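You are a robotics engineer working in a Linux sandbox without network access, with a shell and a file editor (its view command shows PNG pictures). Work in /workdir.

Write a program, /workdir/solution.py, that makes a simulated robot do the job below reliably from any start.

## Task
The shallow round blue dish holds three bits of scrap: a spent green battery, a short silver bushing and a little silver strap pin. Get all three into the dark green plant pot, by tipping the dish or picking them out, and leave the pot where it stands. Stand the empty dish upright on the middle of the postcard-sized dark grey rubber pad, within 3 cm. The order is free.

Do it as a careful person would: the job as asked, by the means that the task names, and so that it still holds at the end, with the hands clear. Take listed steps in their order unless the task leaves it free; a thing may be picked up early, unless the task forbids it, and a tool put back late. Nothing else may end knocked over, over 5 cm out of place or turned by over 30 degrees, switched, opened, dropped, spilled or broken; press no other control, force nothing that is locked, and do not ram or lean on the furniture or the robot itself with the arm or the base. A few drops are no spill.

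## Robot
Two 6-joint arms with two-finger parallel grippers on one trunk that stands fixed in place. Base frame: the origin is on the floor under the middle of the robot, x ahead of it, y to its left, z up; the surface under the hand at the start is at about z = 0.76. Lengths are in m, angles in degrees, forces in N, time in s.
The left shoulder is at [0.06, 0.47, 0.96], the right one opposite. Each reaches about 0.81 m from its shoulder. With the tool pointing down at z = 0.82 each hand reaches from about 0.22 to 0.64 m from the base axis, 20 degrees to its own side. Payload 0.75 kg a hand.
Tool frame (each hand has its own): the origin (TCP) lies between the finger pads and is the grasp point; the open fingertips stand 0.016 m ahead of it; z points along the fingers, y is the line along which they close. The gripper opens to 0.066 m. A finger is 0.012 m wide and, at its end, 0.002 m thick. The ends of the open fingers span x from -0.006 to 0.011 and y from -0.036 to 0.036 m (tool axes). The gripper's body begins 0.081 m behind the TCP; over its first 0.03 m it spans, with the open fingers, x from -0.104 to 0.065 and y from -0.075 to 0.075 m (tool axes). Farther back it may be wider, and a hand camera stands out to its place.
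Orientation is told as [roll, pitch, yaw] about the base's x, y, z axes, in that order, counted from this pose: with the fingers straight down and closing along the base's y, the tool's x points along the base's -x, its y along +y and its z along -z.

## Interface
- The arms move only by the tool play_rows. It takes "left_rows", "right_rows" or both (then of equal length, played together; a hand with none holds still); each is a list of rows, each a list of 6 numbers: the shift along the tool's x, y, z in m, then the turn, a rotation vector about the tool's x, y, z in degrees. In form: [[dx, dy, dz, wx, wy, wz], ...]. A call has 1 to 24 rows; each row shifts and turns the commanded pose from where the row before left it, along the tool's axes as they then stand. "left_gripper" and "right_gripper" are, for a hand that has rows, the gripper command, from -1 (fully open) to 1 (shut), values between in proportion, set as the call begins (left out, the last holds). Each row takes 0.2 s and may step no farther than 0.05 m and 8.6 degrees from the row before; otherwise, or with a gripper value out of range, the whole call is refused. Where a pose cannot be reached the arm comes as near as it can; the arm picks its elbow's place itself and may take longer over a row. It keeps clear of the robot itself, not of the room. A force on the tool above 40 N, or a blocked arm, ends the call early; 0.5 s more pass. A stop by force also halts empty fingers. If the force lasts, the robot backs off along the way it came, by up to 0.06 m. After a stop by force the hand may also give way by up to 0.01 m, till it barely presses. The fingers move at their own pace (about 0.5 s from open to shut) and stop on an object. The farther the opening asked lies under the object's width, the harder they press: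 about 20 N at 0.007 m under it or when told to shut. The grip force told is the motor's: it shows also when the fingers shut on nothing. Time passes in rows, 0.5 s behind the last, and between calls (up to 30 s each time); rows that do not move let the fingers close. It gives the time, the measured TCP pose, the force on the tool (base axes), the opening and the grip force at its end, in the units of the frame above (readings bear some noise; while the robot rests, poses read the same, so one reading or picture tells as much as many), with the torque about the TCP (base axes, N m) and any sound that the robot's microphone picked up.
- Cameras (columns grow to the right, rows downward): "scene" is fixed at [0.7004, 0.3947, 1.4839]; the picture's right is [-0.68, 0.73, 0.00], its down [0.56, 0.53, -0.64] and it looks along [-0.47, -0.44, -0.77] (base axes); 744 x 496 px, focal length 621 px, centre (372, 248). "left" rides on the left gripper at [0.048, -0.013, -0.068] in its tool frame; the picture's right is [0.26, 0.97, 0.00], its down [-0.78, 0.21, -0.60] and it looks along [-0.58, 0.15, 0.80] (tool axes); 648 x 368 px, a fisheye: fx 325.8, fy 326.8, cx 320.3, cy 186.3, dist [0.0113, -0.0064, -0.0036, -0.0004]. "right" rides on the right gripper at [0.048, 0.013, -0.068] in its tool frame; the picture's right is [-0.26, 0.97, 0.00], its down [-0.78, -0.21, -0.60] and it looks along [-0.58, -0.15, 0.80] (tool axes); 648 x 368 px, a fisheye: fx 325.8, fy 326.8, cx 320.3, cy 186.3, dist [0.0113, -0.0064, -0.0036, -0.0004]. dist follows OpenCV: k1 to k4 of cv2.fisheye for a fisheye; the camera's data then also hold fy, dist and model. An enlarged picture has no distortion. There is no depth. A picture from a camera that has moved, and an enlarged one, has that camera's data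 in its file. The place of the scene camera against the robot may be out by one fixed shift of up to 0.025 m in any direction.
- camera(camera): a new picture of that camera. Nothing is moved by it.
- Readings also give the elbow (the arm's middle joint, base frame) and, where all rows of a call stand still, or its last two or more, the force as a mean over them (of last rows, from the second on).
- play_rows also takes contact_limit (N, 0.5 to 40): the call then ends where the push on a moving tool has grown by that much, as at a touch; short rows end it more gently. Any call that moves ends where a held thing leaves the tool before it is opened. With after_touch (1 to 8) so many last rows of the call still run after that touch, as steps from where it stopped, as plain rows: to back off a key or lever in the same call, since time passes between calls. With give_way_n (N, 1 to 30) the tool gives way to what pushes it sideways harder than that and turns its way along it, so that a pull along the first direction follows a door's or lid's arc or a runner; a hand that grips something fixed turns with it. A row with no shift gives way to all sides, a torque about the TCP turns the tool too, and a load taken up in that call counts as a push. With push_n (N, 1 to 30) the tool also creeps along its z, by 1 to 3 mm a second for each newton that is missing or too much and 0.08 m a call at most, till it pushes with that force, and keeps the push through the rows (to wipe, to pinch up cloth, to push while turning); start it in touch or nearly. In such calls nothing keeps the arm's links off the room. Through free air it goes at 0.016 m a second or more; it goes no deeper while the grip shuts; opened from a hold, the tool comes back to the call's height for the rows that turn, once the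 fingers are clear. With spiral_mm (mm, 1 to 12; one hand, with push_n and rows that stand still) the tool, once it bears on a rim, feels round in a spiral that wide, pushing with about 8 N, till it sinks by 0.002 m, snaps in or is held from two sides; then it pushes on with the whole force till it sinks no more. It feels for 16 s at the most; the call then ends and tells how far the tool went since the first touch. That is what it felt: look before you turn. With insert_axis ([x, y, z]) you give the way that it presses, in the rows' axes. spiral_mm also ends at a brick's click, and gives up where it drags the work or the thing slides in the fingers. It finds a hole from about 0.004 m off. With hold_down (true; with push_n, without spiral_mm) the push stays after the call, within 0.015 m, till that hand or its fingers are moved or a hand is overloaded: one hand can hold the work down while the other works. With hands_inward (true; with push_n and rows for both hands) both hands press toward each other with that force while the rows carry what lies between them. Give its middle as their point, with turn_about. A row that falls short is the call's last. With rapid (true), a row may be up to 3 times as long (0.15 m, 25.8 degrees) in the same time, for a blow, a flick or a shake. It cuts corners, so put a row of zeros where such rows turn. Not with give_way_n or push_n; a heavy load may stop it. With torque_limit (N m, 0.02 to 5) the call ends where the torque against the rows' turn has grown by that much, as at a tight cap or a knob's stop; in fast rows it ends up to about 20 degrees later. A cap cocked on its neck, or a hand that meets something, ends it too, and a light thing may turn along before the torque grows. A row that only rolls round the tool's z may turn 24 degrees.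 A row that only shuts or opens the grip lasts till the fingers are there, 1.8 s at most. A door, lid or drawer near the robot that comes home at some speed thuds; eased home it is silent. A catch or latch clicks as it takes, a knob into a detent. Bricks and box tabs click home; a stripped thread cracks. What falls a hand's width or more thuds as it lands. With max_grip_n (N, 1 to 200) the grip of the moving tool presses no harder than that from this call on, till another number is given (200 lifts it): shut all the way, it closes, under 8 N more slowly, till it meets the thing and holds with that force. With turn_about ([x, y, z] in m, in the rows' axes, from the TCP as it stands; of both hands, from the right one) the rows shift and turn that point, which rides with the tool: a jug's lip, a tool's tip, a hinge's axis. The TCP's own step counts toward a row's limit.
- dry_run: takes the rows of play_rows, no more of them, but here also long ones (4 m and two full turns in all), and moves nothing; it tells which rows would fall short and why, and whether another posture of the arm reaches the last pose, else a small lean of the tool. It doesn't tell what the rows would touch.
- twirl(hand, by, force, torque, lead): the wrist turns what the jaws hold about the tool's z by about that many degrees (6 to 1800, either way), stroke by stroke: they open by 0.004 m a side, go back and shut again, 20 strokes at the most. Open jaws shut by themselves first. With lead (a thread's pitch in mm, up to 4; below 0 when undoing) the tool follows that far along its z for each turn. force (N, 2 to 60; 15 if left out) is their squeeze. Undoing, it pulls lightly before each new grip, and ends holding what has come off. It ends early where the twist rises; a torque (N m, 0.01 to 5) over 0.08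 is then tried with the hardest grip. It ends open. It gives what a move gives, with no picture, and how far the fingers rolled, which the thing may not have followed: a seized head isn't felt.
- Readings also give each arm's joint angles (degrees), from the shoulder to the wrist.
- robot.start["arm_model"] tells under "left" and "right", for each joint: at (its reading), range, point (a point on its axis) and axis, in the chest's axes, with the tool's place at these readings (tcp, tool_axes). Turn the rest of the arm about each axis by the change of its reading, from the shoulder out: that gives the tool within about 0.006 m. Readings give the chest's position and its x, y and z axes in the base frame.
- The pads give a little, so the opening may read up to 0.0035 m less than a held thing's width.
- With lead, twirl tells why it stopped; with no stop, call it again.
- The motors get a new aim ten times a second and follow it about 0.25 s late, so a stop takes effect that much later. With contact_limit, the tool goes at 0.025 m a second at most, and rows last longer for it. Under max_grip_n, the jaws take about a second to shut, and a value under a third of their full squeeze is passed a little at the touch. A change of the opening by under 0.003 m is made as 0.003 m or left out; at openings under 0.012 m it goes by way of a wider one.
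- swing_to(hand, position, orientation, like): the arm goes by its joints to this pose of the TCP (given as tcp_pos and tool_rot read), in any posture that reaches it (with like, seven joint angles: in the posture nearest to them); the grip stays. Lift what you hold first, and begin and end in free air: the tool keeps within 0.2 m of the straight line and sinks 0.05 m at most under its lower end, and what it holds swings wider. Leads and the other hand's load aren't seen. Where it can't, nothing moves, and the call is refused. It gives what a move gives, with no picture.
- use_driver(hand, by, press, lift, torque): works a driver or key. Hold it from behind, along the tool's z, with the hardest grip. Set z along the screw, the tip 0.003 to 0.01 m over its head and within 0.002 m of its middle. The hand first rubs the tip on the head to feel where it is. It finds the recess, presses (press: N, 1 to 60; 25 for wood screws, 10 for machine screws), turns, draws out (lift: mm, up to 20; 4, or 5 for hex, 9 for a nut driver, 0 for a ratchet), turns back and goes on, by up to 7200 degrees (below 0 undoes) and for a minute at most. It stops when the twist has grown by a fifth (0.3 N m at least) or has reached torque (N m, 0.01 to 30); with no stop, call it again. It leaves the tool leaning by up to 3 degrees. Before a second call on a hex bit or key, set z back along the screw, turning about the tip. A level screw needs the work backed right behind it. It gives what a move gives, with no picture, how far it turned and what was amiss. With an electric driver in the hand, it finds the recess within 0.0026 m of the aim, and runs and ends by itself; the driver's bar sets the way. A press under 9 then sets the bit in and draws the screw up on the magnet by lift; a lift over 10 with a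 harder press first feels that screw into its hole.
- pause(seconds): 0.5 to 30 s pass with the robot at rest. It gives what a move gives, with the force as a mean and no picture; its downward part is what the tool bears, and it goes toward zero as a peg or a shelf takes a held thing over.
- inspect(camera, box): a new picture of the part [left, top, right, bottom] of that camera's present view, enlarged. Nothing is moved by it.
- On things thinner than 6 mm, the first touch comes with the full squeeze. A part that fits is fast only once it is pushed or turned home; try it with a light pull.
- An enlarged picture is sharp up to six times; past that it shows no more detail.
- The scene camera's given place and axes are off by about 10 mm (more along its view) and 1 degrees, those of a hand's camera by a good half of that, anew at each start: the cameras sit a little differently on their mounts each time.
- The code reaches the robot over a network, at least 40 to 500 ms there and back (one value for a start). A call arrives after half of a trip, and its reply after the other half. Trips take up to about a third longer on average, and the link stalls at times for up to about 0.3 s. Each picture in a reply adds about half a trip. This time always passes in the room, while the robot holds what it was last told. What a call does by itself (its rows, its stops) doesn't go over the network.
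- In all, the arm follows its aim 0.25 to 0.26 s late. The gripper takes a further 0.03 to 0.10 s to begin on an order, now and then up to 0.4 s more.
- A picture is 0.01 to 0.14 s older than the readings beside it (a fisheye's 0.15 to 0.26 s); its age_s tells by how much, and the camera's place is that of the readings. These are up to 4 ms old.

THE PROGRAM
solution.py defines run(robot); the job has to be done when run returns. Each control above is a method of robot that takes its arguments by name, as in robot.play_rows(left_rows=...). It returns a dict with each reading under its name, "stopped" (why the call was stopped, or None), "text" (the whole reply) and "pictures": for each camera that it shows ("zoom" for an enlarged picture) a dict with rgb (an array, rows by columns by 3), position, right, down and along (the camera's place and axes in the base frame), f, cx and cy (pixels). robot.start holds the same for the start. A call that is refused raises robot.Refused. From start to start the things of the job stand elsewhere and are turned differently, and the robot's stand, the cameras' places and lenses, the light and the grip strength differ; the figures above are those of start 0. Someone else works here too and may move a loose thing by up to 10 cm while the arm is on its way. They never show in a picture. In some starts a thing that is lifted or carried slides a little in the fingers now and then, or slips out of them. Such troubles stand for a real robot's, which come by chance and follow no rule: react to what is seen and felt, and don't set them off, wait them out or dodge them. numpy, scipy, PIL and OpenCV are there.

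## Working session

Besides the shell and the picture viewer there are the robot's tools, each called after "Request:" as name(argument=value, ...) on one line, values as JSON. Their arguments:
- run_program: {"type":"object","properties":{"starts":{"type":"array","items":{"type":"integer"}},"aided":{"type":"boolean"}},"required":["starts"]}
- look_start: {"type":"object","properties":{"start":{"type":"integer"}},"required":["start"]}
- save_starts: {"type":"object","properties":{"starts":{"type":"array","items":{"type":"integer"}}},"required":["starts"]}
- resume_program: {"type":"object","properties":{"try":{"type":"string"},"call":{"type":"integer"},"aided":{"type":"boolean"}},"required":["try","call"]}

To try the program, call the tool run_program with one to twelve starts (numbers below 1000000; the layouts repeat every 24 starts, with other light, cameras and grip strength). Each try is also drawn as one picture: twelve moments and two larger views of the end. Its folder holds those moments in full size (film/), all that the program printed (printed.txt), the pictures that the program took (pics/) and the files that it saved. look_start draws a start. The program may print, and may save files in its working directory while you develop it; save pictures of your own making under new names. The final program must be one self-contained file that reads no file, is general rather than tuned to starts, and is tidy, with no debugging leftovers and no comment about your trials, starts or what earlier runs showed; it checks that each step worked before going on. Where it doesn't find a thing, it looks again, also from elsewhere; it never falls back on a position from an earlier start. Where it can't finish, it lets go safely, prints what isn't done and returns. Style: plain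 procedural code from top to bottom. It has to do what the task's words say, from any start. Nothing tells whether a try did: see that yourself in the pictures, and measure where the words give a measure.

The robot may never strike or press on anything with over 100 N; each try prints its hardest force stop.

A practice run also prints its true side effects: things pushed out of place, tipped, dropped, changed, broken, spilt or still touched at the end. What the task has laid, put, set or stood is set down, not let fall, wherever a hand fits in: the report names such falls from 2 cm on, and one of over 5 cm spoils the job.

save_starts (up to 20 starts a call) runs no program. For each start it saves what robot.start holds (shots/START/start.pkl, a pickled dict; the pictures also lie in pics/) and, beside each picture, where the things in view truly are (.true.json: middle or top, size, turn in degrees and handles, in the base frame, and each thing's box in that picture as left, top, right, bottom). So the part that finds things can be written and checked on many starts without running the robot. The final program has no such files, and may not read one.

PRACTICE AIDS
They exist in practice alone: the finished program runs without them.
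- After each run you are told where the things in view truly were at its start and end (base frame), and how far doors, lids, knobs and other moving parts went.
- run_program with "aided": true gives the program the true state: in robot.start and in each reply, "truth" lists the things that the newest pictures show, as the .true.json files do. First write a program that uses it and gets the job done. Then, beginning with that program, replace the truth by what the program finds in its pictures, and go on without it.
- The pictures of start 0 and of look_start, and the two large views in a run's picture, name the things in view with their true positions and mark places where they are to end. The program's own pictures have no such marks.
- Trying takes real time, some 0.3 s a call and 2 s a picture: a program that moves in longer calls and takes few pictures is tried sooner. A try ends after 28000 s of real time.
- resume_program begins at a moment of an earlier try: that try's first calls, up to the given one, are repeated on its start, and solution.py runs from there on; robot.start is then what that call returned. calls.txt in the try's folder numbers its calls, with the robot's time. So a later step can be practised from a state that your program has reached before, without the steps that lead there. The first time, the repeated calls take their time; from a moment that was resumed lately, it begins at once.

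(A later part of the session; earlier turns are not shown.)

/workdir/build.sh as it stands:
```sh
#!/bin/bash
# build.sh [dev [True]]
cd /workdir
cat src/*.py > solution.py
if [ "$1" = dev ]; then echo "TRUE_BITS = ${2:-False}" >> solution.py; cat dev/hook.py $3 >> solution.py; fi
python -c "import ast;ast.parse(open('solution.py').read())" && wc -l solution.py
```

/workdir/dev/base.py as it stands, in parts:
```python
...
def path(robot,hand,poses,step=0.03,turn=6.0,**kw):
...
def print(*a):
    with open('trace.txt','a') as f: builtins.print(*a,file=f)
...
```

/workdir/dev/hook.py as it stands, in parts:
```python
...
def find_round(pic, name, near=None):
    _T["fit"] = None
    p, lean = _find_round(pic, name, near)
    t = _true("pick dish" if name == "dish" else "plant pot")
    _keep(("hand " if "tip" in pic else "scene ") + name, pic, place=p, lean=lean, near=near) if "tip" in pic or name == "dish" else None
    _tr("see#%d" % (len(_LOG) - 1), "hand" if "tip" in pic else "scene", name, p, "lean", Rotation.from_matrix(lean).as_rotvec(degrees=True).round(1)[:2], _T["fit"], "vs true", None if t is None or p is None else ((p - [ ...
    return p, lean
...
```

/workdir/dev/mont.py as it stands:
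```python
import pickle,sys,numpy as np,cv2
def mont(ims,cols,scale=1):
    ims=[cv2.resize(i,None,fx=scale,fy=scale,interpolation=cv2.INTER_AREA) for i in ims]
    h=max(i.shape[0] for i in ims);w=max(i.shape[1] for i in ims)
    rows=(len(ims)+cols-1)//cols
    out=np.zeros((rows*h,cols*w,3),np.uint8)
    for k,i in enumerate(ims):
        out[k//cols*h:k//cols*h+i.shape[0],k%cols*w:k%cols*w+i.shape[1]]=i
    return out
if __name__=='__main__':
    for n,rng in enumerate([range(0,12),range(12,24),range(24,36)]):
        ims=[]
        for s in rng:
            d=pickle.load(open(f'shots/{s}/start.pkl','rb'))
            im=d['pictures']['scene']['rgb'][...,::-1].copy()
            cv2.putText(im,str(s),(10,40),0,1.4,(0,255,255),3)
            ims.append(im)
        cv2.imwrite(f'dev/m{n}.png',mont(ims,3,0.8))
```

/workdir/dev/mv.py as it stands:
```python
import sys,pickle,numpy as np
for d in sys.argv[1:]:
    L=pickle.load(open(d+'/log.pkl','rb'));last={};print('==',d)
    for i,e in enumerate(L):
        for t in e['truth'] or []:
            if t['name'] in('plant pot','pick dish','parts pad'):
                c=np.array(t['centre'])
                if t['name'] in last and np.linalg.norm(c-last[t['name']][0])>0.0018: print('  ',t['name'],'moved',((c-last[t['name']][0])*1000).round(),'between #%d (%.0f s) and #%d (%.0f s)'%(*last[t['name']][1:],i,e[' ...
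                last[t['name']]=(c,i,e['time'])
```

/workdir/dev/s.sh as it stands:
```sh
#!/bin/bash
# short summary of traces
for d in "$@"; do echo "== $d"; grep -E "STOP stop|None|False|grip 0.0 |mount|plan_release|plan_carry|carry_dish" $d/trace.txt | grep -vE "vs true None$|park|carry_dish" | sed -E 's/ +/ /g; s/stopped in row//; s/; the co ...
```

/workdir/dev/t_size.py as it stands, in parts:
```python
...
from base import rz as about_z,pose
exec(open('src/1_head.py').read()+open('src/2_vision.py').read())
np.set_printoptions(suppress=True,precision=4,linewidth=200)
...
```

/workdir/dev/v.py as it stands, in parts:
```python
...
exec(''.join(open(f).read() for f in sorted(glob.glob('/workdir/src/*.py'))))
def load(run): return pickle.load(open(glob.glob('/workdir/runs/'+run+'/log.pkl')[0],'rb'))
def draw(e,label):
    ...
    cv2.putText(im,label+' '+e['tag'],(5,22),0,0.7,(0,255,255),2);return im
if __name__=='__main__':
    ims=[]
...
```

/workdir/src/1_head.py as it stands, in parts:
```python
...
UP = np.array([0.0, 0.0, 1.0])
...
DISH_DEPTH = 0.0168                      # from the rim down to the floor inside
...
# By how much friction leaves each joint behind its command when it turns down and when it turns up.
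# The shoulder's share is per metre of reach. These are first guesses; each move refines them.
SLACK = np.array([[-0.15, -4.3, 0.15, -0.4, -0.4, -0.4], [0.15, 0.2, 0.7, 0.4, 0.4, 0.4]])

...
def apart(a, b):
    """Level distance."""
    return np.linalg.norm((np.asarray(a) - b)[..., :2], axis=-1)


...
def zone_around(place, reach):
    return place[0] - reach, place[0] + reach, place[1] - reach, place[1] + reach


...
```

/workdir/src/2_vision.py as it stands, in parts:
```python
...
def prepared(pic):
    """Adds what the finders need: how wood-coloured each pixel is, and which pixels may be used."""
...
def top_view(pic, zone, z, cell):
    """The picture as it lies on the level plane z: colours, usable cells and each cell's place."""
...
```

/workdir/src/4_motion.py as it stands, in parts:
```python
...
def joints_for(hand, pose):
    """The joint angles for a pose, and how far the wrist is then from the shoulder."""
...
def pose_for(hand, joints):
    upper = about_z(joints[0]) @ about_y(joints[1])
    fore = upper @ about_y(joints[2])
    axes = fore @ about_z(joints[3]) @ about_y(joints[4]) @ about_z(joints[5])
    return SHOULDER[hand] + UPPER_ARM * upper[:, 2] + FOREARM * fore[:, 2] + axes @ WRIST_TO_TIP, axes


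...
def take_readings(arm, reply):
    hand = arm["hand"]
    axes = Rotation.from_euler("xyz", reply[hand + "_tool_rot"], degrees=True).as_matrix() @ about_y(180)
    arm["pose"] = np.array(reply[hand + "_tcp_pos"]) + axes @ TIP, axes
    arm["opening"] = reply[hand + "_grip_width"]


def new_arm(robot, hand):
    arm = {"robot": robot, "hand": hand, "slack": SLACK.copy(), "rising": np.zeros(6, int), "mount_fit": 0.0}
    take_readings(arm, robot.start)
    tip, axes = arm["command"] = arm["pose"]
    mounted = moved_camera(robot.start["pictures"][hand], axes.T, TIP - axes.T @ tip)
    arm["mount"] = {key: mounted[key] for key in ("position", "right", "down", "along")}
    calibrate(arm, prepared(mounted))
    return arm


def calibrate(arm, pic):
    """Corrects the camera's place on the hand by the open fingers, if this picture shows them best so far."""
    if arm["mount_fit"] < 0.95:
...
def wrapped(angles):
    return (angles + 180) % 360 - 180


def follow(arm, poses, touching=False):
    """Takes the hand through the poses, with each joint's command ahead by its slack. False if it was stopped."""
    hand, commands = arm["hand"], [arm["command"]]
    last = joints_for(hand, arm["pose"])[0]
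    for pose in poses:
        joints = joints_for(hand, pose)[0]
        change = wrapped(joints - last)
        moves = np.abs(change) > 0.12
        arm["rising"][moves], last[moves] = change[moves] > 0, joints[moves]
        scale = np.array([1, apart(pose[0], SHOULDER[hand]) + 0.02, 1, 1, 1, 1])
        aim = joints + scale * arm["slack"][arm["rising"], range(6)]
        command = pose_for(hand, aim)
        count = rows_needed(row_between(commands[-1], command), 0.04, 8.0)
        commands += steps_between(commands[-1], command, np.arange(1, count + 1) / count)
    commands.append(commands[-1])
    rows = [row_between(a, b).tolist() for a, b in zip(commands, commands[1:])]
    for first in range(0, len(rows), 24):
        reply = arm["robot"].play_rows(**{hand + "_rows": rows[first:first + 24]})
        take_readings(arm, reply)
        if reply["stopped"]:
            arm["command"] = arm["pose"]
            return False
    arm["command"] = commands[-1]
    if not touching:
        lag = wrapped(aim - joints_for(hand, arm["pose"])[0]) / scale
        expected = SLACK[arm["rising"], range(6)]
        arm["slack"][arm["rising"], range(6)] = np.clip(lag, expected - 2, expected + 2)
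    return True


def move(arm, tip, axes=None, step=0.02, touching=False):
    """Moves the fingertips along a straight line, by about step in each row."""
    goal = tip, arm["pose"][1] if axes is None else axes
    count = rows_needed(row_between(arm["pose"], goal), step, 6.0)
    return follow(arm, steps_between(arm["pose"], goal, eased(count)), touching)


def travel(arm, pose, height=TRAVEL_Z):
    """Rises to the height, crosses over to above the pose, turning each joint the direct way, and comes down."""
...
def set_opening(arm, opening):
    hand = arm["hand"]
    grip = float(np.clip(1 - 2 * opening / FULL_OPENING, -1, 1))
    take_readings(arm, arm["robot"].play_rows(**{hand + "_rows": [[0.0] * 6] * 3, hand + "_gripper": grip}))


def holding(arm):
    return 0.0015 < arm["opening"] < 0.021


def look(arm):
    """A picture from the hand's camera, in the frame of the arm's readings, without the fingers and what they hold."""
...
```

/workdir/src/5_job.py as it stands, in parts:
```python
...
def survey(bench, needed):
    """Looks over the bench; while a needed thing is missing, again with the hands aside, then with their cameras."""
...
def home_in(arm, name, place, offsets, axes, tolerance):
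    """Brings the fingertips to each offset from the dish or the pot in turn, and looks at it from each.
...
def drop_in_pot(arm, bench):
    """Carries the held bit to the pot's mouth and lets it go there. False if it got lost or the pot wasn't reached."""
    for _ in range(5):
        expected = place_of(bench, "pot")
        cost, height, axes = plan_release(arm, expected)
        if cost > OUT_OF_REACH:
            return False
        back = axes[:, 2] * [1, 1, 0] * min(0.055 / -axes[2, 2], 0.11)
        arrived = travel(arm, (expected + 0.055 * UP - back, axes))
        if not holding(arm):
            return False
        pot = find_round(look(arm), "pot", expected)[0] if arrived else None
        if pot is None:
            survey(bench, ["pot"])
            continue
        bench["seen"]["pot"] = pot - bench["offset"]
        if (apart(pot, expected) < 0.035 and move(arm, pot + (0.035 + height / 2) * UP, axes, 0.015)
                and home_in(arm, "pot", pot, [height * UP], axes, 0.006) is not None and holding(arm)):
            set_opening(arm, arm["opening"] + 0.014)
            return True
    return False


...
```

```bash
cd /workdir; python dev/mv.py runs/010* | grep -v "pick dish"; dev/s.sh runs/010* | sed 's/[0-9.]* mount[^|]*|//g'; grep -h "drift" runs/010_start19/trace.txt | cut -c1-80 | head -8; cat > dev/j2.py <<'E'
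import sys,pickle,glob,numpy as np
np.set_printoptions(suppress=True,precision=2,linewidth=200)
M=[m for f in sys.argv[1:] for m in pickle.load(open(f+'/moves.pkl','rb')) if m['ok'] and m['hand']=='left']
w=lambda a:(a+180)%360-180
for j in range(6):
    rows=[]
    for m in M:
        if m['touching']:continue
        p=np.r_[m['q0'][j],m['path'][:,j]];sg=1 if m['rising'][j] else -1
        run=np.max(sg*(p[-1]-p))
        sc=m['reach'] if j==1 else 1
        rows.append([sg,run,w(m['c'][j]-m['q'][j])/sc,w(m['q'][j]-p[-1])])
    r=np.array(rows);print('joint',j)
    for sg in(-1,1):
        print('  ',sg,' | '.join('%s n=%d lag %.2f±%.2f err %.2f±%.2f'%(b,k.sum(),r[k,2].mean(),r[k,2].std(),r[k,3].mean(),r[k,3].std()) for a,b in((-1,0.3),(0.3,1),(1,3),(3,999)) for k in[(r[:,0]==sg)&(r[:,1]>a)&(r[:,1]<=b)] if k.sum()))
for m in pickle.load(open(sys.argv[1]+'/moves.pkl','rb'))[2:36]:
    print(m['time'],'T' if m['touching'] else ' ','want',(m['path'][-1]-m['q0'])[1:3],'got',(m['q']-m['q0'])[1:3],'cmd moved',(m['c']-m['c0'])[1:3],'lag',(m['c']-m['q'])[1:3],m['rising'][1:3],m['F'])
E
python dev/j2.py runs/010_start19 runs/010_start13 runs/010_start23 runs/010_start5
```

```text
== runs/010_start13
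   plant pot moved [-3.  0.  0.] between #17 (102 s) and #18 (113 s) hand dish
== runs/010_start19
   plant pot moved [  3. -14.   0.] between #10 (70 s) and #11 (72 s) released
== runs/010_start23
== runs/010_start5
   plant pot moved [ 1. -5.  0.] between #10 (67 s) and #11 (70 s) released
== runs/010_start13
     50.6 grip 0.0 -> 0.0131 drift [ 0.1 0.2 -0.1]| 50.6 plan_release -> (1.02, 0.01, 50)| 89.0 grip 0.0 -> 0.0104 drift [ 0. -0.1 0. ]| 89.0 plan_release -> (0.97, 0.01, 50)| 132.5 grip 0.0 -> 0.0106 drift [ 1.5 0.3 -0.4]| 132.5 plan_release -> (1.11, 0.01, 50)| 181.5 plan_carry -> 0.11| 207.2 grip 0.0 -> 0.004 drift [ 0.7 -1.8 1.2]|
== runs/010_start19
     54.2 grip 0.0 -> 0.013 drift [-0.3 -0. -0.5]| 54.2 plan_release -> (1.38, 0.01, 60)|  96.0 grip 0.0 -> 0.0068 drift [ 0.7 -0.9 -0.9]| 96.0 plan_release -> (1.98, 0.01, 70)| 114.5 home_in -> None| 114.5 plan_release -> (3.34, 0.02, 75)| 125.6 home_in -> None| 125.6 plan_release -> (2.09, 0.01, 75)| 169.3 grip 0.0 -> 0.0105 drift [-0.1 0.1 -0.3]| 169.3 plan_release -> (2.01, 0.01, 70)| 187.5 home_in -> None| 187.5 plan_release -> (3.37, 0.02, 75)| 198.9 home_in -> None| 198.9 plan_release -> (3.51, 0.02, 75)| 209.4 home_in -> None| 209.4 plan_release -> (2.34, 0.01, 75)| 252.2 plan_carry -> 0.06| 276.4 grip 0.0 -> 0.0034 drift [ 1. -1.7 0.7]|
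== runs/010_start23
     50.7 grip 0.0 -> 0.0131 drift [ 0.1 0.2 -1.1]| 50.7 plan_release -> (1.22, 0.01, 50)|  88.1 grip 0.0 -> 0.0087 drift [-0. 0.2 -0.3]| 88.1 plan_release -> (1.28, 0.01, 50)|  129.6 grip 0.0 -> 0.0103 drift [ 0.1 0.2 -0.3]| 129.6 plan_release -> (1.41, 0.01, 50)|   179.9 plan_carry -> 0.06| 204.6 grip 0.0 -> 0.0035 drift [ 0.8 -1.6 1.2]|
== runs/010_start5
     54.4 grip 0.0 -> 0.0133 drift [-0.3 0.2 -0.5]| 54.4 plan_release -> (0.98, 0.01, 50)| 104.7 grip 0.0 -> 0.0086 drift [-0.3 0.2 -1.1]| 104.7 plan_release -> (1.06, 0.01, 50)| 153.1 grip 0.0 -> 0.0105 drift [-0.5 0.5 -0.5]| 153.1 plan_release -> (1.24, 0.01, 55)| 204.8 plan_carry -> 0.14| 231.0 grip 0.0 -> 0.0039 drift [ 0.7 -1.6 1. ]|
  16.8   grip 0.066 -> 0.066 drift [-0.6  0.3 -0. ]
  32.9   grip 0.025 -> 0.0248 drift [ 0.  -0.4 -0.1]
  54.2   grip 0.0 -> 0.013 drift [-0.3 -0.  -0.5]
  71.5   grip 0.027 -> 0.027 drift [ 0.4  1.2 -0.9]
  73.3   grip 0.066 -> 0.066 drift [ 0.3 -0.2  1. ]
  83.2   grip 0.025 -> 0.0251 drift [-0.7  0.3 -2.6]
  96.0   grip 0.0 -> 0.0068 drift [ 0.7 -0.9 -0.9]
 141.1   grip 0.0208 -> 0.0208 drift [-1.4 -0.2  1.3]
joint 0
   -1 0.3 n=57 lag -0.11±0.09 err -0.04±0.10 | 1 n=8 lag -0.21±0.06 err 0.04±0.16 | 3 n=8 lag -0.10±0.09 err 0.03±0.11 | 999 n=43 lag -0.14±0.11 err 0.03±0.11
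   1 0.3 n=31 lag 0.06±0.11 err 0.06±0.11 | 1 n=8 lag 0.13±0.12 err -0.10±0.13 | 3 n=9 lag 0.19±0.11 err -0.26±0.31 | 999 n=37 lag -0.14±0.39 err 0.12±0.51
joint 1
   -1 0.3 n=10 lag -3.57±0.46 err 0.07±0.19 | 1 n=3 lag -3.38±0.03 err -0.06±0.34 | 3 n=3 lag -3.20±0.45 err -0.19±0.12 | 999 n=52 lag -3.45±0.63 err -0.05±0.38
   1 0.3 n=14 lag 0.59±0.53 err 0.09±0.29 | 1 n=12 lag 1.14±0.80 err -0.16±0.36 | 3 n=48 lag 0.56±0.44 err -0.13±0.35 | 999 n=59 lag 0.63±0.43 err 0.10±0.28
joint 2
   -1 0.3 n=14 lag 0.10±0.39 err -0.20±0.25 | 1 n=15 lag -0.02±0.49 err -0.09±0.40 | 3 n=19 lag 0.09±0.49 err -0.00±0.56 | 999 n=53 lag -0.09±0.47 err 0.16±0.60
   1 0.3 n=3 lag 0.79±0.13 err -0.17±0.15 | 1 n=22 lag 0.67±0.34 err -0.01±0.43 | 3 n=15 lag 0.63±0.30 err -0.17±0.48 | 999 n=60 lag 0.54±0.36 err 0.06±0.47
joint 3
   -1 0.3 n=21 lag 0.17±0.35 err -0.23±0.49 | 1 n=17 lag 0.04±0.25 err -0.22±0.46 | 3 n=6 lag 0.05±0.29 err 0.07±0.64 | 999 n=48 lag -0.53±0.72 err 0.14±0.98
   1 0.3 n=16 lag 0.10±0.23 err 0.07±0.27 | 1 n=20 lag 0.17±0.27 err -0.41±0.51 | 3 n=7 lag 0.06±0.47 err 0.08±0.65 | 999 n=66 lag -0.12±0.73 err 0.06±0.74
joint 4
   -1 0.3 n=13 lag -0.35±0.34 err -0.01±0.25 | 1 n=20 lag -0.45±0.32 err 0.06±0.32 | 3 n=22 lag -0.32±0.33 err -0.01±0.32 | 999 n=57 lag -0.43±0.37 err -0.02±0.41
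   1 0.3 n=8 lag 0.09±0.19 err 0.17±0.28 | 1 n=13 lag 0.17±0.26 err -0.17±0.41 | 3 n=14 lag 0.11±0.25 err -0.04±0.32 | 999 n=54 lag 0.03±0.40 err 0.01±0.43
joint 5
   -1 0.3 n=8 lag 0.07±0.26 err -0.06±0.45 | 1 n=8 lag -0.22±0.15 err 0.10±0.17 | 3 n=25 lag -0.10±0.34 err 0.13±0.67 | 999 n=48 lag 0.19±0.57 err -0.09±0.56
   1 0.3 n=17 lag -0.01±0.19 err 0.03±0.22 | 1 n=13 lag 0.10±0.31 err -0.01±0.34 | 3 n=11 lag 0.02±0.14 err 0.07±0.53 | 999 n=71 lag 0.24±0.72 err 0.04±0.92
26.5   want [ 57.44 -46.26] got [ 57.08 -47.01] cmd moved [ 57.85 -46.11] lag [0.47 0.36] [1 1] [1.3, -2.5, 5.5]
29.4   want [ 5.43 -8.42] got [ 5.25 -7.75] cmd moved [ 5.45 -8.63] lag [ 0.68 -0.52] [1 0] [-12.2, 19.3, -1.8]
47.2   want [ 8.07 -1.12] got [ 7.99 -0.84] cmd moved [ 8.16 -0.46] lag [0.76 0.08] [1 1] [2.9, -3.1, 4.5]
48.5   want [ 0.08 -0.28] got [ 0.52 -0.79] cmd moved [ 0.08 -0.88] lag [ 0.33 -0.01] [1 0] [-17.2, 16.1, 1.4]
50.1   want [ 1.84 -1.64] got [ 1.99 -1.96] cmd moved [ 1.85 -1.64] lag [0.18 0.32] [1 0] [-17.2, 17.3, 2.4]
52.8 T want [2.09 0.75] got [ 1.91 -0.04] cmd moved [2.09 0.52] lag [0.36 0.88] [1 1] [4.0, -2.2, 6.1]
57.7   want [-10.1   -7.83] got [-9.06 -7.87] cmd moved [-11.8  -8.4] lag [-2.43  0.35] [0 0] [-0.6, 0.6, -8.8]
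62.6   want [-8.55 39.06] got [-8.93 38.52] cmd moved [-5.92 38.79] lag [0.57 0.62] [1 1] [1.0, -1.8, 5.0]
66.4   want [ 20.59 -37.68] got [ 21.07 -37.31] cmd moved [ 20.68 -37.95] lag [ 0.19 -0.02] [1 0] [-16.9, 18.3, 3.2]
68.1   want [2.21 0.26] got [ 2.11 -0.05] cmd moved [2.21 0.9 ] lag [0.29 0.94] [1 1] [2.2, -0.6, 4.6]
69.9   want [-0.68  2.65] got [-1.18  2.79] cmd moved [-4.03  2.65] lag [-2.56  0.8 ] [0 1] [17.2, -19.1, -9.4]
75.2   want [-4.34 -1.67] got [-4.27 -2.24] cmd moved [-4.51 -2.44] lag [-2.63  0.55] [0 0] [2.0, -2.3, -8.2]
79.1   want [-15.63  15.99] got [-15.91  16.42] cmd moved [-12.77  16.25] lag [0.51 0.38] [1 1] [3.0, -2.9, 5.9]
87.2   want [ 13.48 -12.78] got [ 14.1  -14.26] cmd moved [ 13.75 -12.77] lag [-0.11  1.85] [1 1] [1.4, -1.9, 5.6]
88.5   want [-0.63  1.47] got [-0.64  2.66] cmd moved [-2.61  1.47] lag [-2.07  0.66] [0 1] [19.7, -21.7, -3.8]
90.6   want [ 1.57 -0.88] got [ 1.44 -1.02] cmd moved [ 3.54 -0.99] lag [0.03 0.69] [1 0] [-15.8, 17.6, 2.4]
92.2   want [ 0.29 -0.15] got [ 0.55 -0.66] cmd moved [ 0.29 -0.15] lag [-0.23  1.2 ] [1 0] [-17.3, 17.9, 1.0]
94.5 T want [1.76 1.28] got [1.33 1.11] cmd moved [1.76 0.75] lag [0.2  0.83] [1 1] [-4.1, 3.5, 4.0]
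99.9   want [-11.07  -6.21] got [-10.45  -5.99] cmd moved [-13.33  -5.63] lag [-2.67  0.97] [0 0] [1.3, -0.7, -7.7]
106.5   want [-4.84 39.89] got [-5.76 40.36] cmd moved [-2.43 39.57] lag [0.66 0.19] [1 1] [1.4, -1.4, 4.6]
110.6   want [ 24.28 -44.91] got [ 24.96 -44.17] cmd moved [ 24.39 -44.12] lag [0.09 0.23] [1 0] [-14.6, 16.7, 8.9]
112.2   want [ 2.54 -1.28] got [ 2.46 -1.27] cmd moved [ 2.54 -1.28] lag [0.17 0.22] [1 0] [-11.2, 12.1, 7.6]
114.5   want [-3.74  7.63] got [-4.62  6.87] cmd moved [-7.38  7.6 ] lag [-2.59  0.94] [0 1] [15.8, -20.3, -11.5]
116.9   want [-3.82 -0.09] got [-3.86  0.05] cmd moved [-3.83 -0.81] lag [-2.56  0.08] [0 0] [-0.5, 0.2, -7.3]
120.2   want [-14.7   34.92] got [-14.95  35.19] cmd moved [-11.99  35.78] lag [0.4  0.68] [1 1] [1.2, -2.2, 5.8]
123.9   want [ 15.62 -31.5 ] got [ 15.92 -31.44] cmd moved [ 15.67 -32.1 ] lag [0.15 0.02] [1 0] [-13.9, 17.9, 7.0]
125.6   want [ 2.41 -0.43] got [ 2.72 -1.23] cmd moved [ 2.41 -0.43] lag [-0.15  0.82] [1 0] [-14.0, 16.2, 7.2]
128.0   want [-3.83  0.33] got [-3.59  0.18] cmd moved [-6.23  0.18] lag [-2.79  0.83] [0 1] [10.2, -12.0, -9.7]
131.2   want [-17.86  36.04] got [-18.48  36.44] cmd moved [-15.21  36.04] lag [0.48 0.43] [1 1] [0.9, -1.6, 4.9]
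135.3   want [ 24.88 -44.17] got [ 25.33 -43.66] cmd moved [ 24.96 -43.78] lag [0.11 0.31] [1 0] [-13.8, 18.1, 8.0]
136.9   want [ 3.08 -1.67] got [ 2.9  -1.71] cmd moved [ 3.08 -1.67] lag [0.29 0.35] [1 0] [-11.9, 16.1, 8.6]
139.2   want [-3.83  7.86] got [-4.02  7.36] cmd moved [-6.91  7.94] lag [-2.6   0.93] [0 1] [15.6, -20.9, -11.9]
144.5   want [-5.05  0.79] got [-5.18  1.56] cmd moved [-5.4   1.25] lag [-2.47  0.15] [0 1] [5.0, -5.1, -10.0]
149.6   want [-18.76  10.68] got [-19.25  10.87] cmd moved [-16.07  10.68] lag [ 0.71 -0.04] [1 1] [3.9, -2.0, 6.6]
```

```bash
cd /workdir; cat > dev/j3.py <<'E'
import sys,pickle,glob,numpy as np
exec(''.join(open(f).read() for f in sorted(glob.glob('/workdir/src/*.py'))))
np.set_printoptions(suppress=True,precision=2,linewidth=200)
R=[[m for m in pickle.load(open(f+'/moves.pkl','rb')) if m['ok'] and m['hand']=='left'] for f in sys.argv[1:]]
C=np.array([[-0.12,-3.5,0.0,-0.15,-0.4,-0.1],[0.12,0.6,0.65,0.15,0.1,0.1]]);I=np.arange(6)
def ev(kind,g,h=0):
    E=[];S=[]
    for M in R:
        sl=C.copy();bias=np.zeros(6)
        for m in M:
            sc=np.array([1,m['reach'],1,1,1,1]);lag=wrapped(m['c']-m['q'])/sc;r=m['rising']
            pred=sl[r,I]+bias
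            e=pose_for('left',m['q']+(pred-lag)*sc)[0]-pose_for('left',m['q'])[0]
            small=np.linalg.norm(pose_for('left',m['q0'])[0]-pose_for('left',m['q'])[0])<0.04
            if small and m['path'][-1][1]>30:E.append(e*1000)
            if not m['touching']:
                d=lag-pred;sl[r,I]+=g*d;bias+=h*d
    E=np.array(E);n=np.linalg.norm(E,axis=1);print(kind,g,h,'rms',E.std(0),'mean',E.mean(0),'p50,90,max',np.percentile(n,[50,90,100]))
for g,h in((1,0),(0.5,0),(0.25,0),(0,0),(0,0.3),(0,0.6),(0,1),(0.15,0.3),(0.3,0.3),(0.15,0.5),(0.3,0.5)):ev('',g,h)
E
python dev/j3.py runs/010_start*; python dev/v.py 3 0.8 010_start19:hand_pot; grep "hand pot" runs/010_start19/trace.txt | cut -c1-130
```

```text
 1 0 rms [1.79 1.2  3.39] mean [-0.3  -0.52  0.29] p50,90,max [ 2.32  6.55 17.38]
 0.5 0 rms [1.4  0.91 2.17] mean [-0.33 -0.44 -0.21] p50,90,max [1.97 4.48 8.39]
 0.25 0 rms [1.27 0.89 1.81] mean [-0.39 -0.4  -0.29] p50,90,max [2.11 3.62 5.44]
 0 0 rms [1.14 0.9  1.99] mean [-0.17  0.09 -0.3 ] p50,90,max [1.91 3.7  7.88]
 0 0.3 rms [1.14 0.82 1.66] mean [-0.34 -0.45 -0.17] p50,90,max [1.89 3.4  4.64]
 0 0.6 rms [1.1  0.82 1.78] mean [-0.25 -0.3  -0.04] p50,90,max [1.8  3.46 5.68]
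 0 1 rms [1.11 0.99 2.  ] mean [-0.23 -0.22  0.2 ] p50,90,max [2.08 3.84 5.66]
 0.15 0.3 rms [1.2  0.77 1.87] mean [-0.31 -0.34 -0.25] p50,90,max [1.94 3.45 6.28]
 0.3 0.3 rms [1.31 0.85 2.14] mean [-0.27 -0.32 -0.18] p50,90,max [1.99 3.86 8.74]
 0.15 0.5 rms [1.2  0.83 2.05] mean [-0.27 -0.26 -0.17] p50,90,max [1.99 3.84 7.62]
 0.3 0.5 rms [1.38 0.98 2.36] mean [-0.25 -0.28 -0.07] p50,90,max [2.08 4.34 9.92]
  62.6 see#8 hand pot [ 0.471  -0.1525  0.8503] lean [-0.8  1.2] (0.36, 0.93) vs true [ 5. -1.  5.]
  68.1 see#9 hand pot [ 0.47   -0.1479  0.8466] lean [0.2 0.9] (0.33, 1.0) vs true [4. 4. 2.]
  69.9 see#10 hand pot [ 0.4701 -0.1485  0.847 ] lean [0.3 0.9] (0.34, 1.0) vs true [4. 3. 2.]
 106.5 see#18 hand pot [ 0.4805 -0.1733  0.8484] lean [-1.5  0.7] (0.37, 0.93) vs true [12. -7.  3.]
 112.2 see#19 hand pot [ 0.4739 -0.1627  0.8494] lean [0.  0.6] (0.24, 1.0) vs true [5. 3. 4.]
 114.5 see#20 hand pot None lean [0. 0.] (0.17, 0.81) vs true None
 120.2 see#21 hand pot [ 0.4771 -0.1603  0.8583] lean [-1.1  0.4] (0.33, 0.85) vs true [ 8.  6. 13.]
 125.6 see#22 hand pot None lean [0. 0.] (0.13, 0.94) vs true None
 131.2 see#23 hand pot [ 0.4841 -0.1745  0.8479] lean [-1.6  1. ] (0.27, 0.97) vs true [15. -9.  3.]
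 136.9 see#24 hand pot [ 0.4757 -0.1649  0.8504] lean [-0.2  0.8] (0.25, 1.0) vs true [7. 2. 5.]
 139.2 see#25 hand pot [ 0.4764 -0.1652  0.8516] lean [-0.4  0.5] (0.24, 1.0) vs true [7. 2. 7.]
 181.6 see#32 hand pot [ 0.4818 -0.1726  0.8489] lean [-1.7  1.4] (0.36, 0.98) vs true [13. -7.  4.]
 187.5 see#33 hand pot None lean [0. 0.] (0.16, 1.0) vs true None
 193.4 see#34 hand pot [ 0.484  -0.1726  0.8489] lean [-1.7  1.2] (0.28, 0.94) vs true [15. -7.  4.]
 198.9 see#35 hand pot None lean [0. 0.] (0.18, 0.64) vs true None
 204.7 see#36 hand pot [ 0.4788 -0.164   0.8554] lean [-1.1  0. ] (0.29, 0.97) vs true [10.  2. 10.]
 209.4 see#37 hand pot None lean [0. 0.] (0.23, 0.93) vs true None
 215.3 see#38 hand pot [ 0.4775 -0.1604  0.8591] lean [-0.8  0.3] (0.28, 0.88) vs true [ 8.  6. 14.]
 220.7 see#39 hand pot [ 0.4762 -0.164   0.8518] lean [-0.6  0.5] (0.32, 0.97) vs true [7. 2. 7.]
```

View /workdir/dev/a.png

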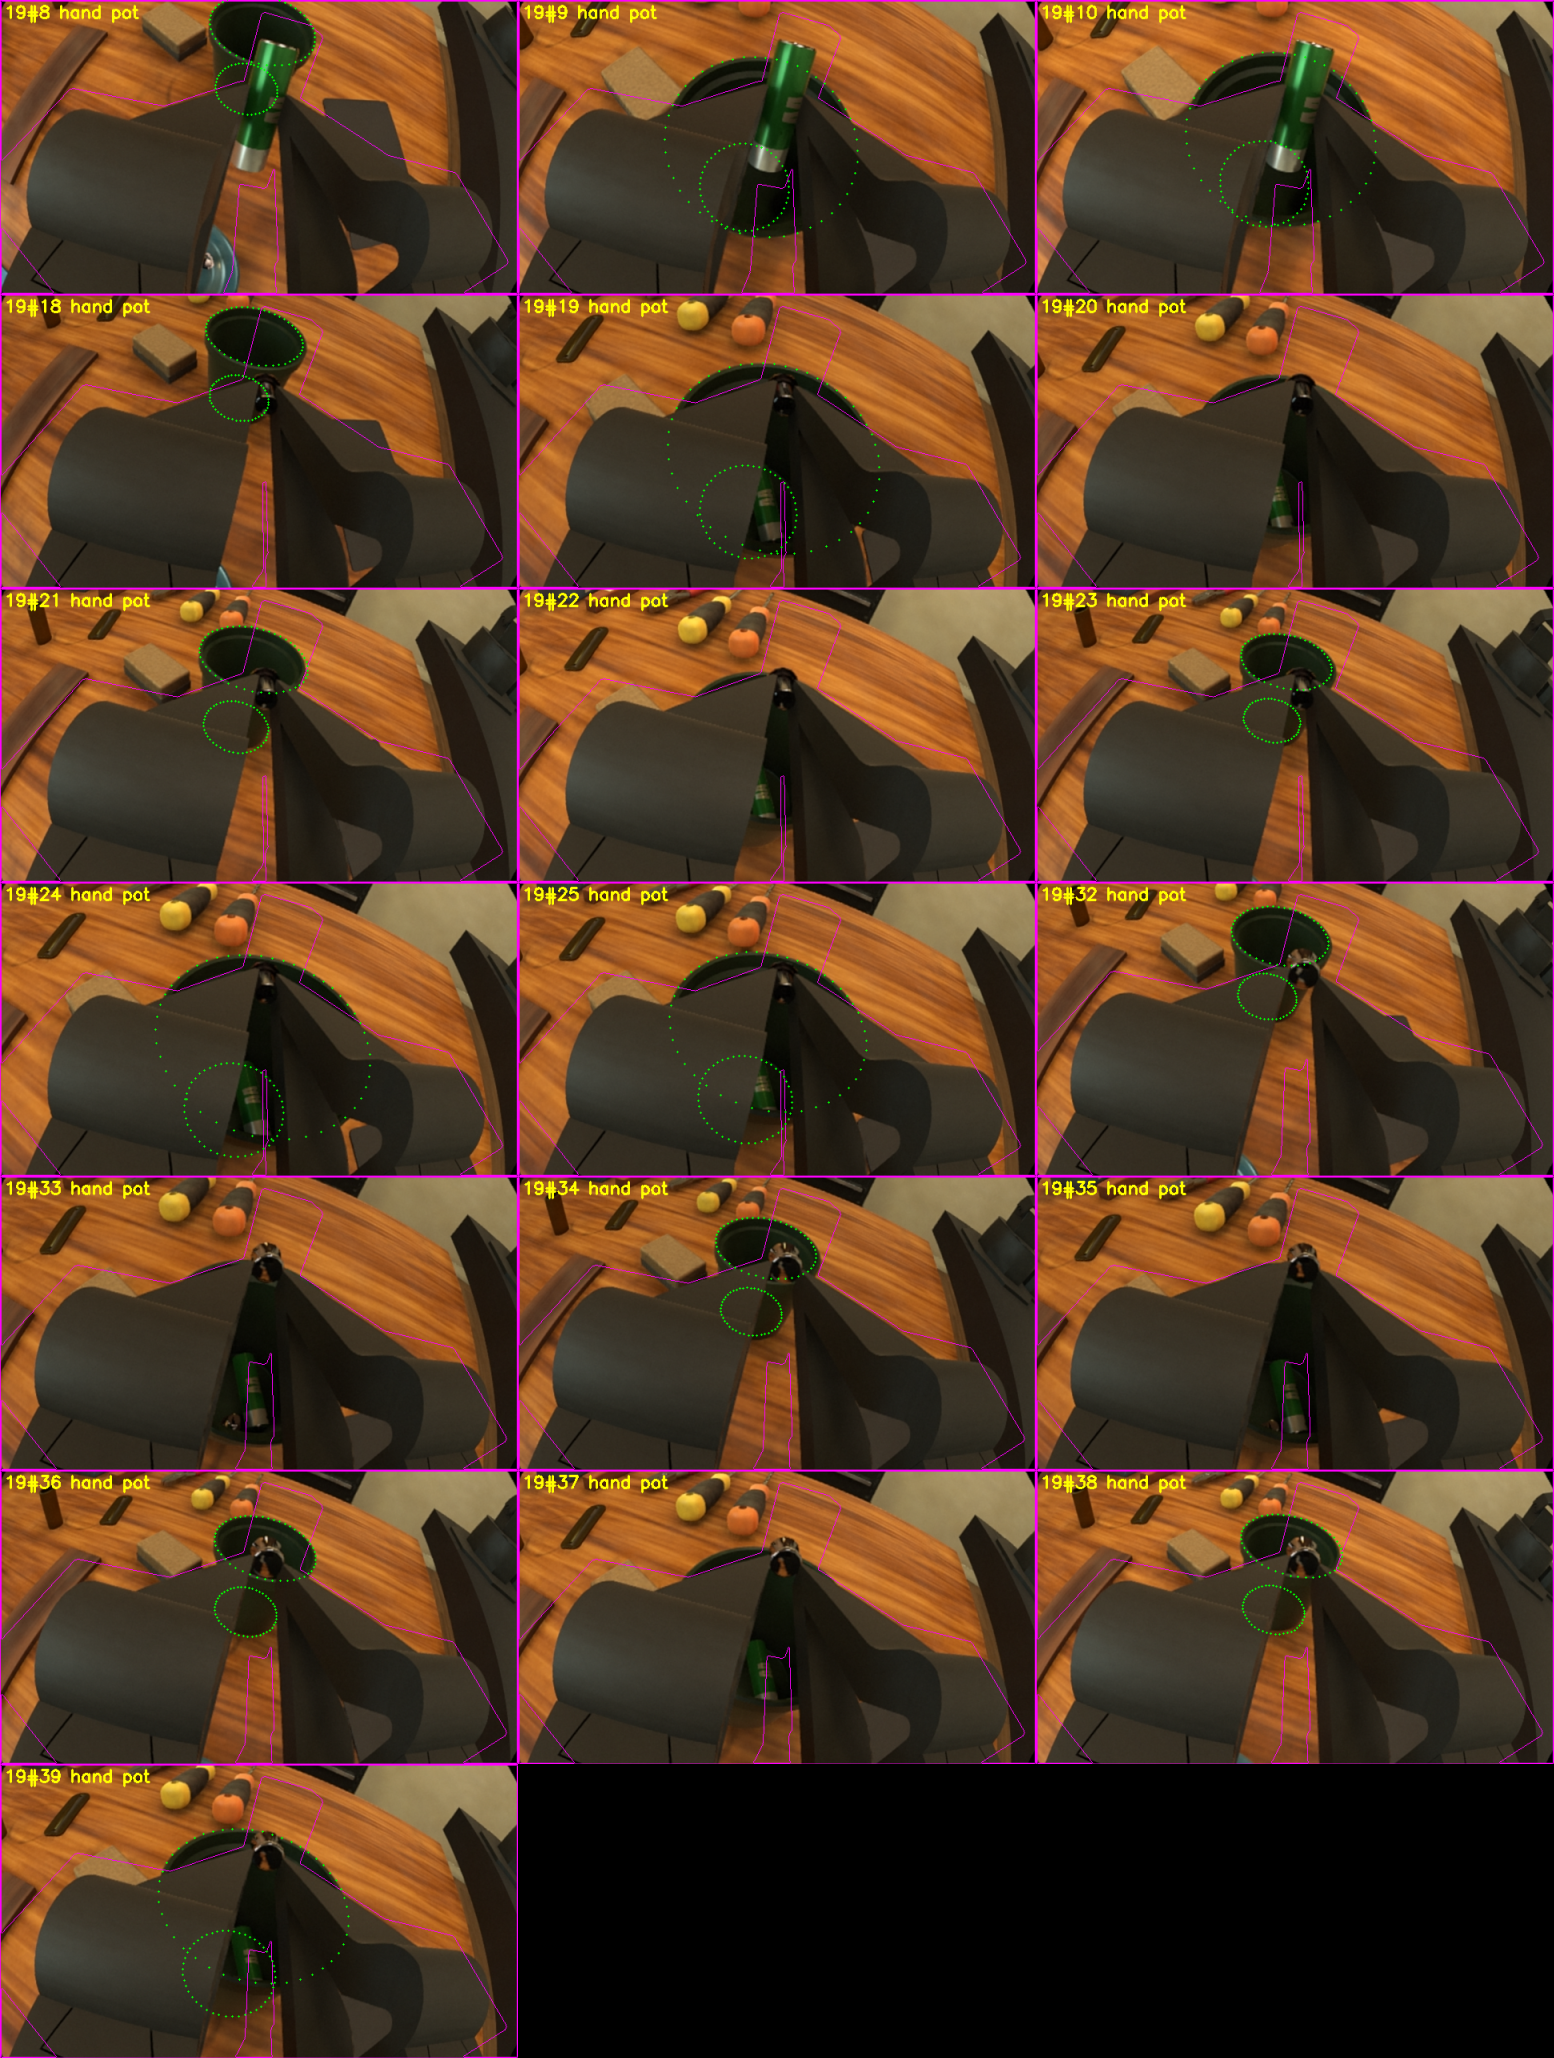

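```bash
cd /workdir; python - <<'E'
s=open('src/4_motion.py').read()
s=s.replace('''        aim = joints + scale * arm["slack"][arm["rising"], range(6)]
''','''        aim = joints + scale * (SLACK[arm["rising"], range(6)] + arm["bias"])
''')
s=s.replace('''        lag = wrapped(aim - joints_for(hand, arm["pose"])[0]) / scale
        expected = SLACK[arm["rising"], range(6)]
        arm["slack"][arm["rising"], range(6)] = np.clip(lag, expected - 2, expected + 2)
''','''        short = wrapped(joints - joints_for(hand, arm["pose"])[0]) / scale
        arm["bias"] = np.clip(arm["bias"] + 0.4 * short, -2, 2)
''')
s=s.replace('"slack": SLACK.copy()','"bias": np.zeros(6)')
s=s.replace('''    calibrate(arm, prepared(mounted))
''','''    calibrate(arm, prepared(mounted))
    # Rows count from the commanded pose, which is known exactly only after it has been set once.
    take_readings(arm, robot.swing_to(hand=hand, position=list(robot.start[hand + "_tcp_pos"]),
                                      orientation=list(robot.start[hand + "_tool_rot"]),
                                      like=list(robot.start[hand + "_joint angles"])))
''')
open('src/4_motion.py','w').write(s)
s=open('src/1_head.py').read()
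s=s.replace('''# The shoulder's share is per metre of reach. These are first guesses; each move refines them.
SLACK = np.array([[-0.15, -4.3, 0.15, -0.4, -0.4, -0.4], [0.15, 0.2, 0.7, 0.4, 0.4, 0.4]])''','''# The shoulder's share is per metre of reach. What is left over is learnt as a bias while the arm moves.
SLACK = np.array([[-0.12, -3.5, 0.0, -0.15, -0.4, -0.1], [0.12, 0.6, 0.65, 0.15, 0.1, 0.1]])''')
open('src/1_head.py','w').write(s)
s=open('src/5_job.py').read()
a=s.index("        back = axes[:, 2]");b=s.index("    return False\n\n\ndef empty_dish")
s=s[:a]+'''        # The fingers hide a pot that is right under them, so it is looked at from short of it.
        back = axes[:, 2] * [1, 1, 0] / axes[2, 2]
        far, near = [up * UP + back * min(up, most / np.linalg.norm(back)) for up, most in ((0.06, 0.11), (0.042, 0.05))]
        arrived = travel(arm, (expected + far, axes))
        if not holding(arm):
            return False
        pot = find_round(look(arm), "pot", expected)[0] if arrived else None
        if pot is None:
            survey(bench, ["pot"])
            continue
        bench["seen"]["pot"] = pot - bench["offset"]
        pot = home_in(arm, "pot", pot, [near], axes, 0.015) if apart(pot, expected) < 0.035 else None
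        if pot is not None and move(arm, pot + near[2] * UP, axes) and move(arm, pot + height * UP, axes, 0.012):
            last = find_round(look(arm), "pot", pot)[0]
            if holding(arm) and apart(arm["pose"][0], pot if last is None else last) < 0.013:
                set_opening(arm, arm["opening"] + 0.014)
                return True
'''+s[b:]
open('src/5_job.py','w').write(s)
E
cat > dev/tv.py <<'E'
import sys,pickle,glob;sys.path.insert(0,'/workdir/dev')
from v import *
def items(pat):
    for f in sorted(sum((glob.glob('/workdir/runs/'+p+'/log.pkl') for p in pat),[])):
        for i,e in enumerate(pickle.load(open(f,'rb'))):
            if e['tag']=='bits':
                pic={**prepared(e['pic']),'usable':e['usable'].astype(np.float32)}
                yield f.split('/')[-2].replace('_start','s')+'#%d'%i,pic,e['place'],e['truth']
if __name__=='__main__':
    ims=[]
    for name,pic,d,T in items(sys.argv[1:]):
        rgb,us,pl=top_view(pic,zone_around(d,0.05),d[2]-DISH_DEPTH+0.007,0.0005)
        im=rgb[:200,:200,::-1].astype(np.uint8).copy();cv2.putText(im,name,(2,12),0,0.4,(0,255,255),1);ims.append(im)
    cv2.imwrite('/workdir/dev/a.png',mont(ims[:63],9,1))
E
python dev/tv.py '008*' '009*' '010*'; ./build.sh dev True
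```

```text
878 solution.py
```

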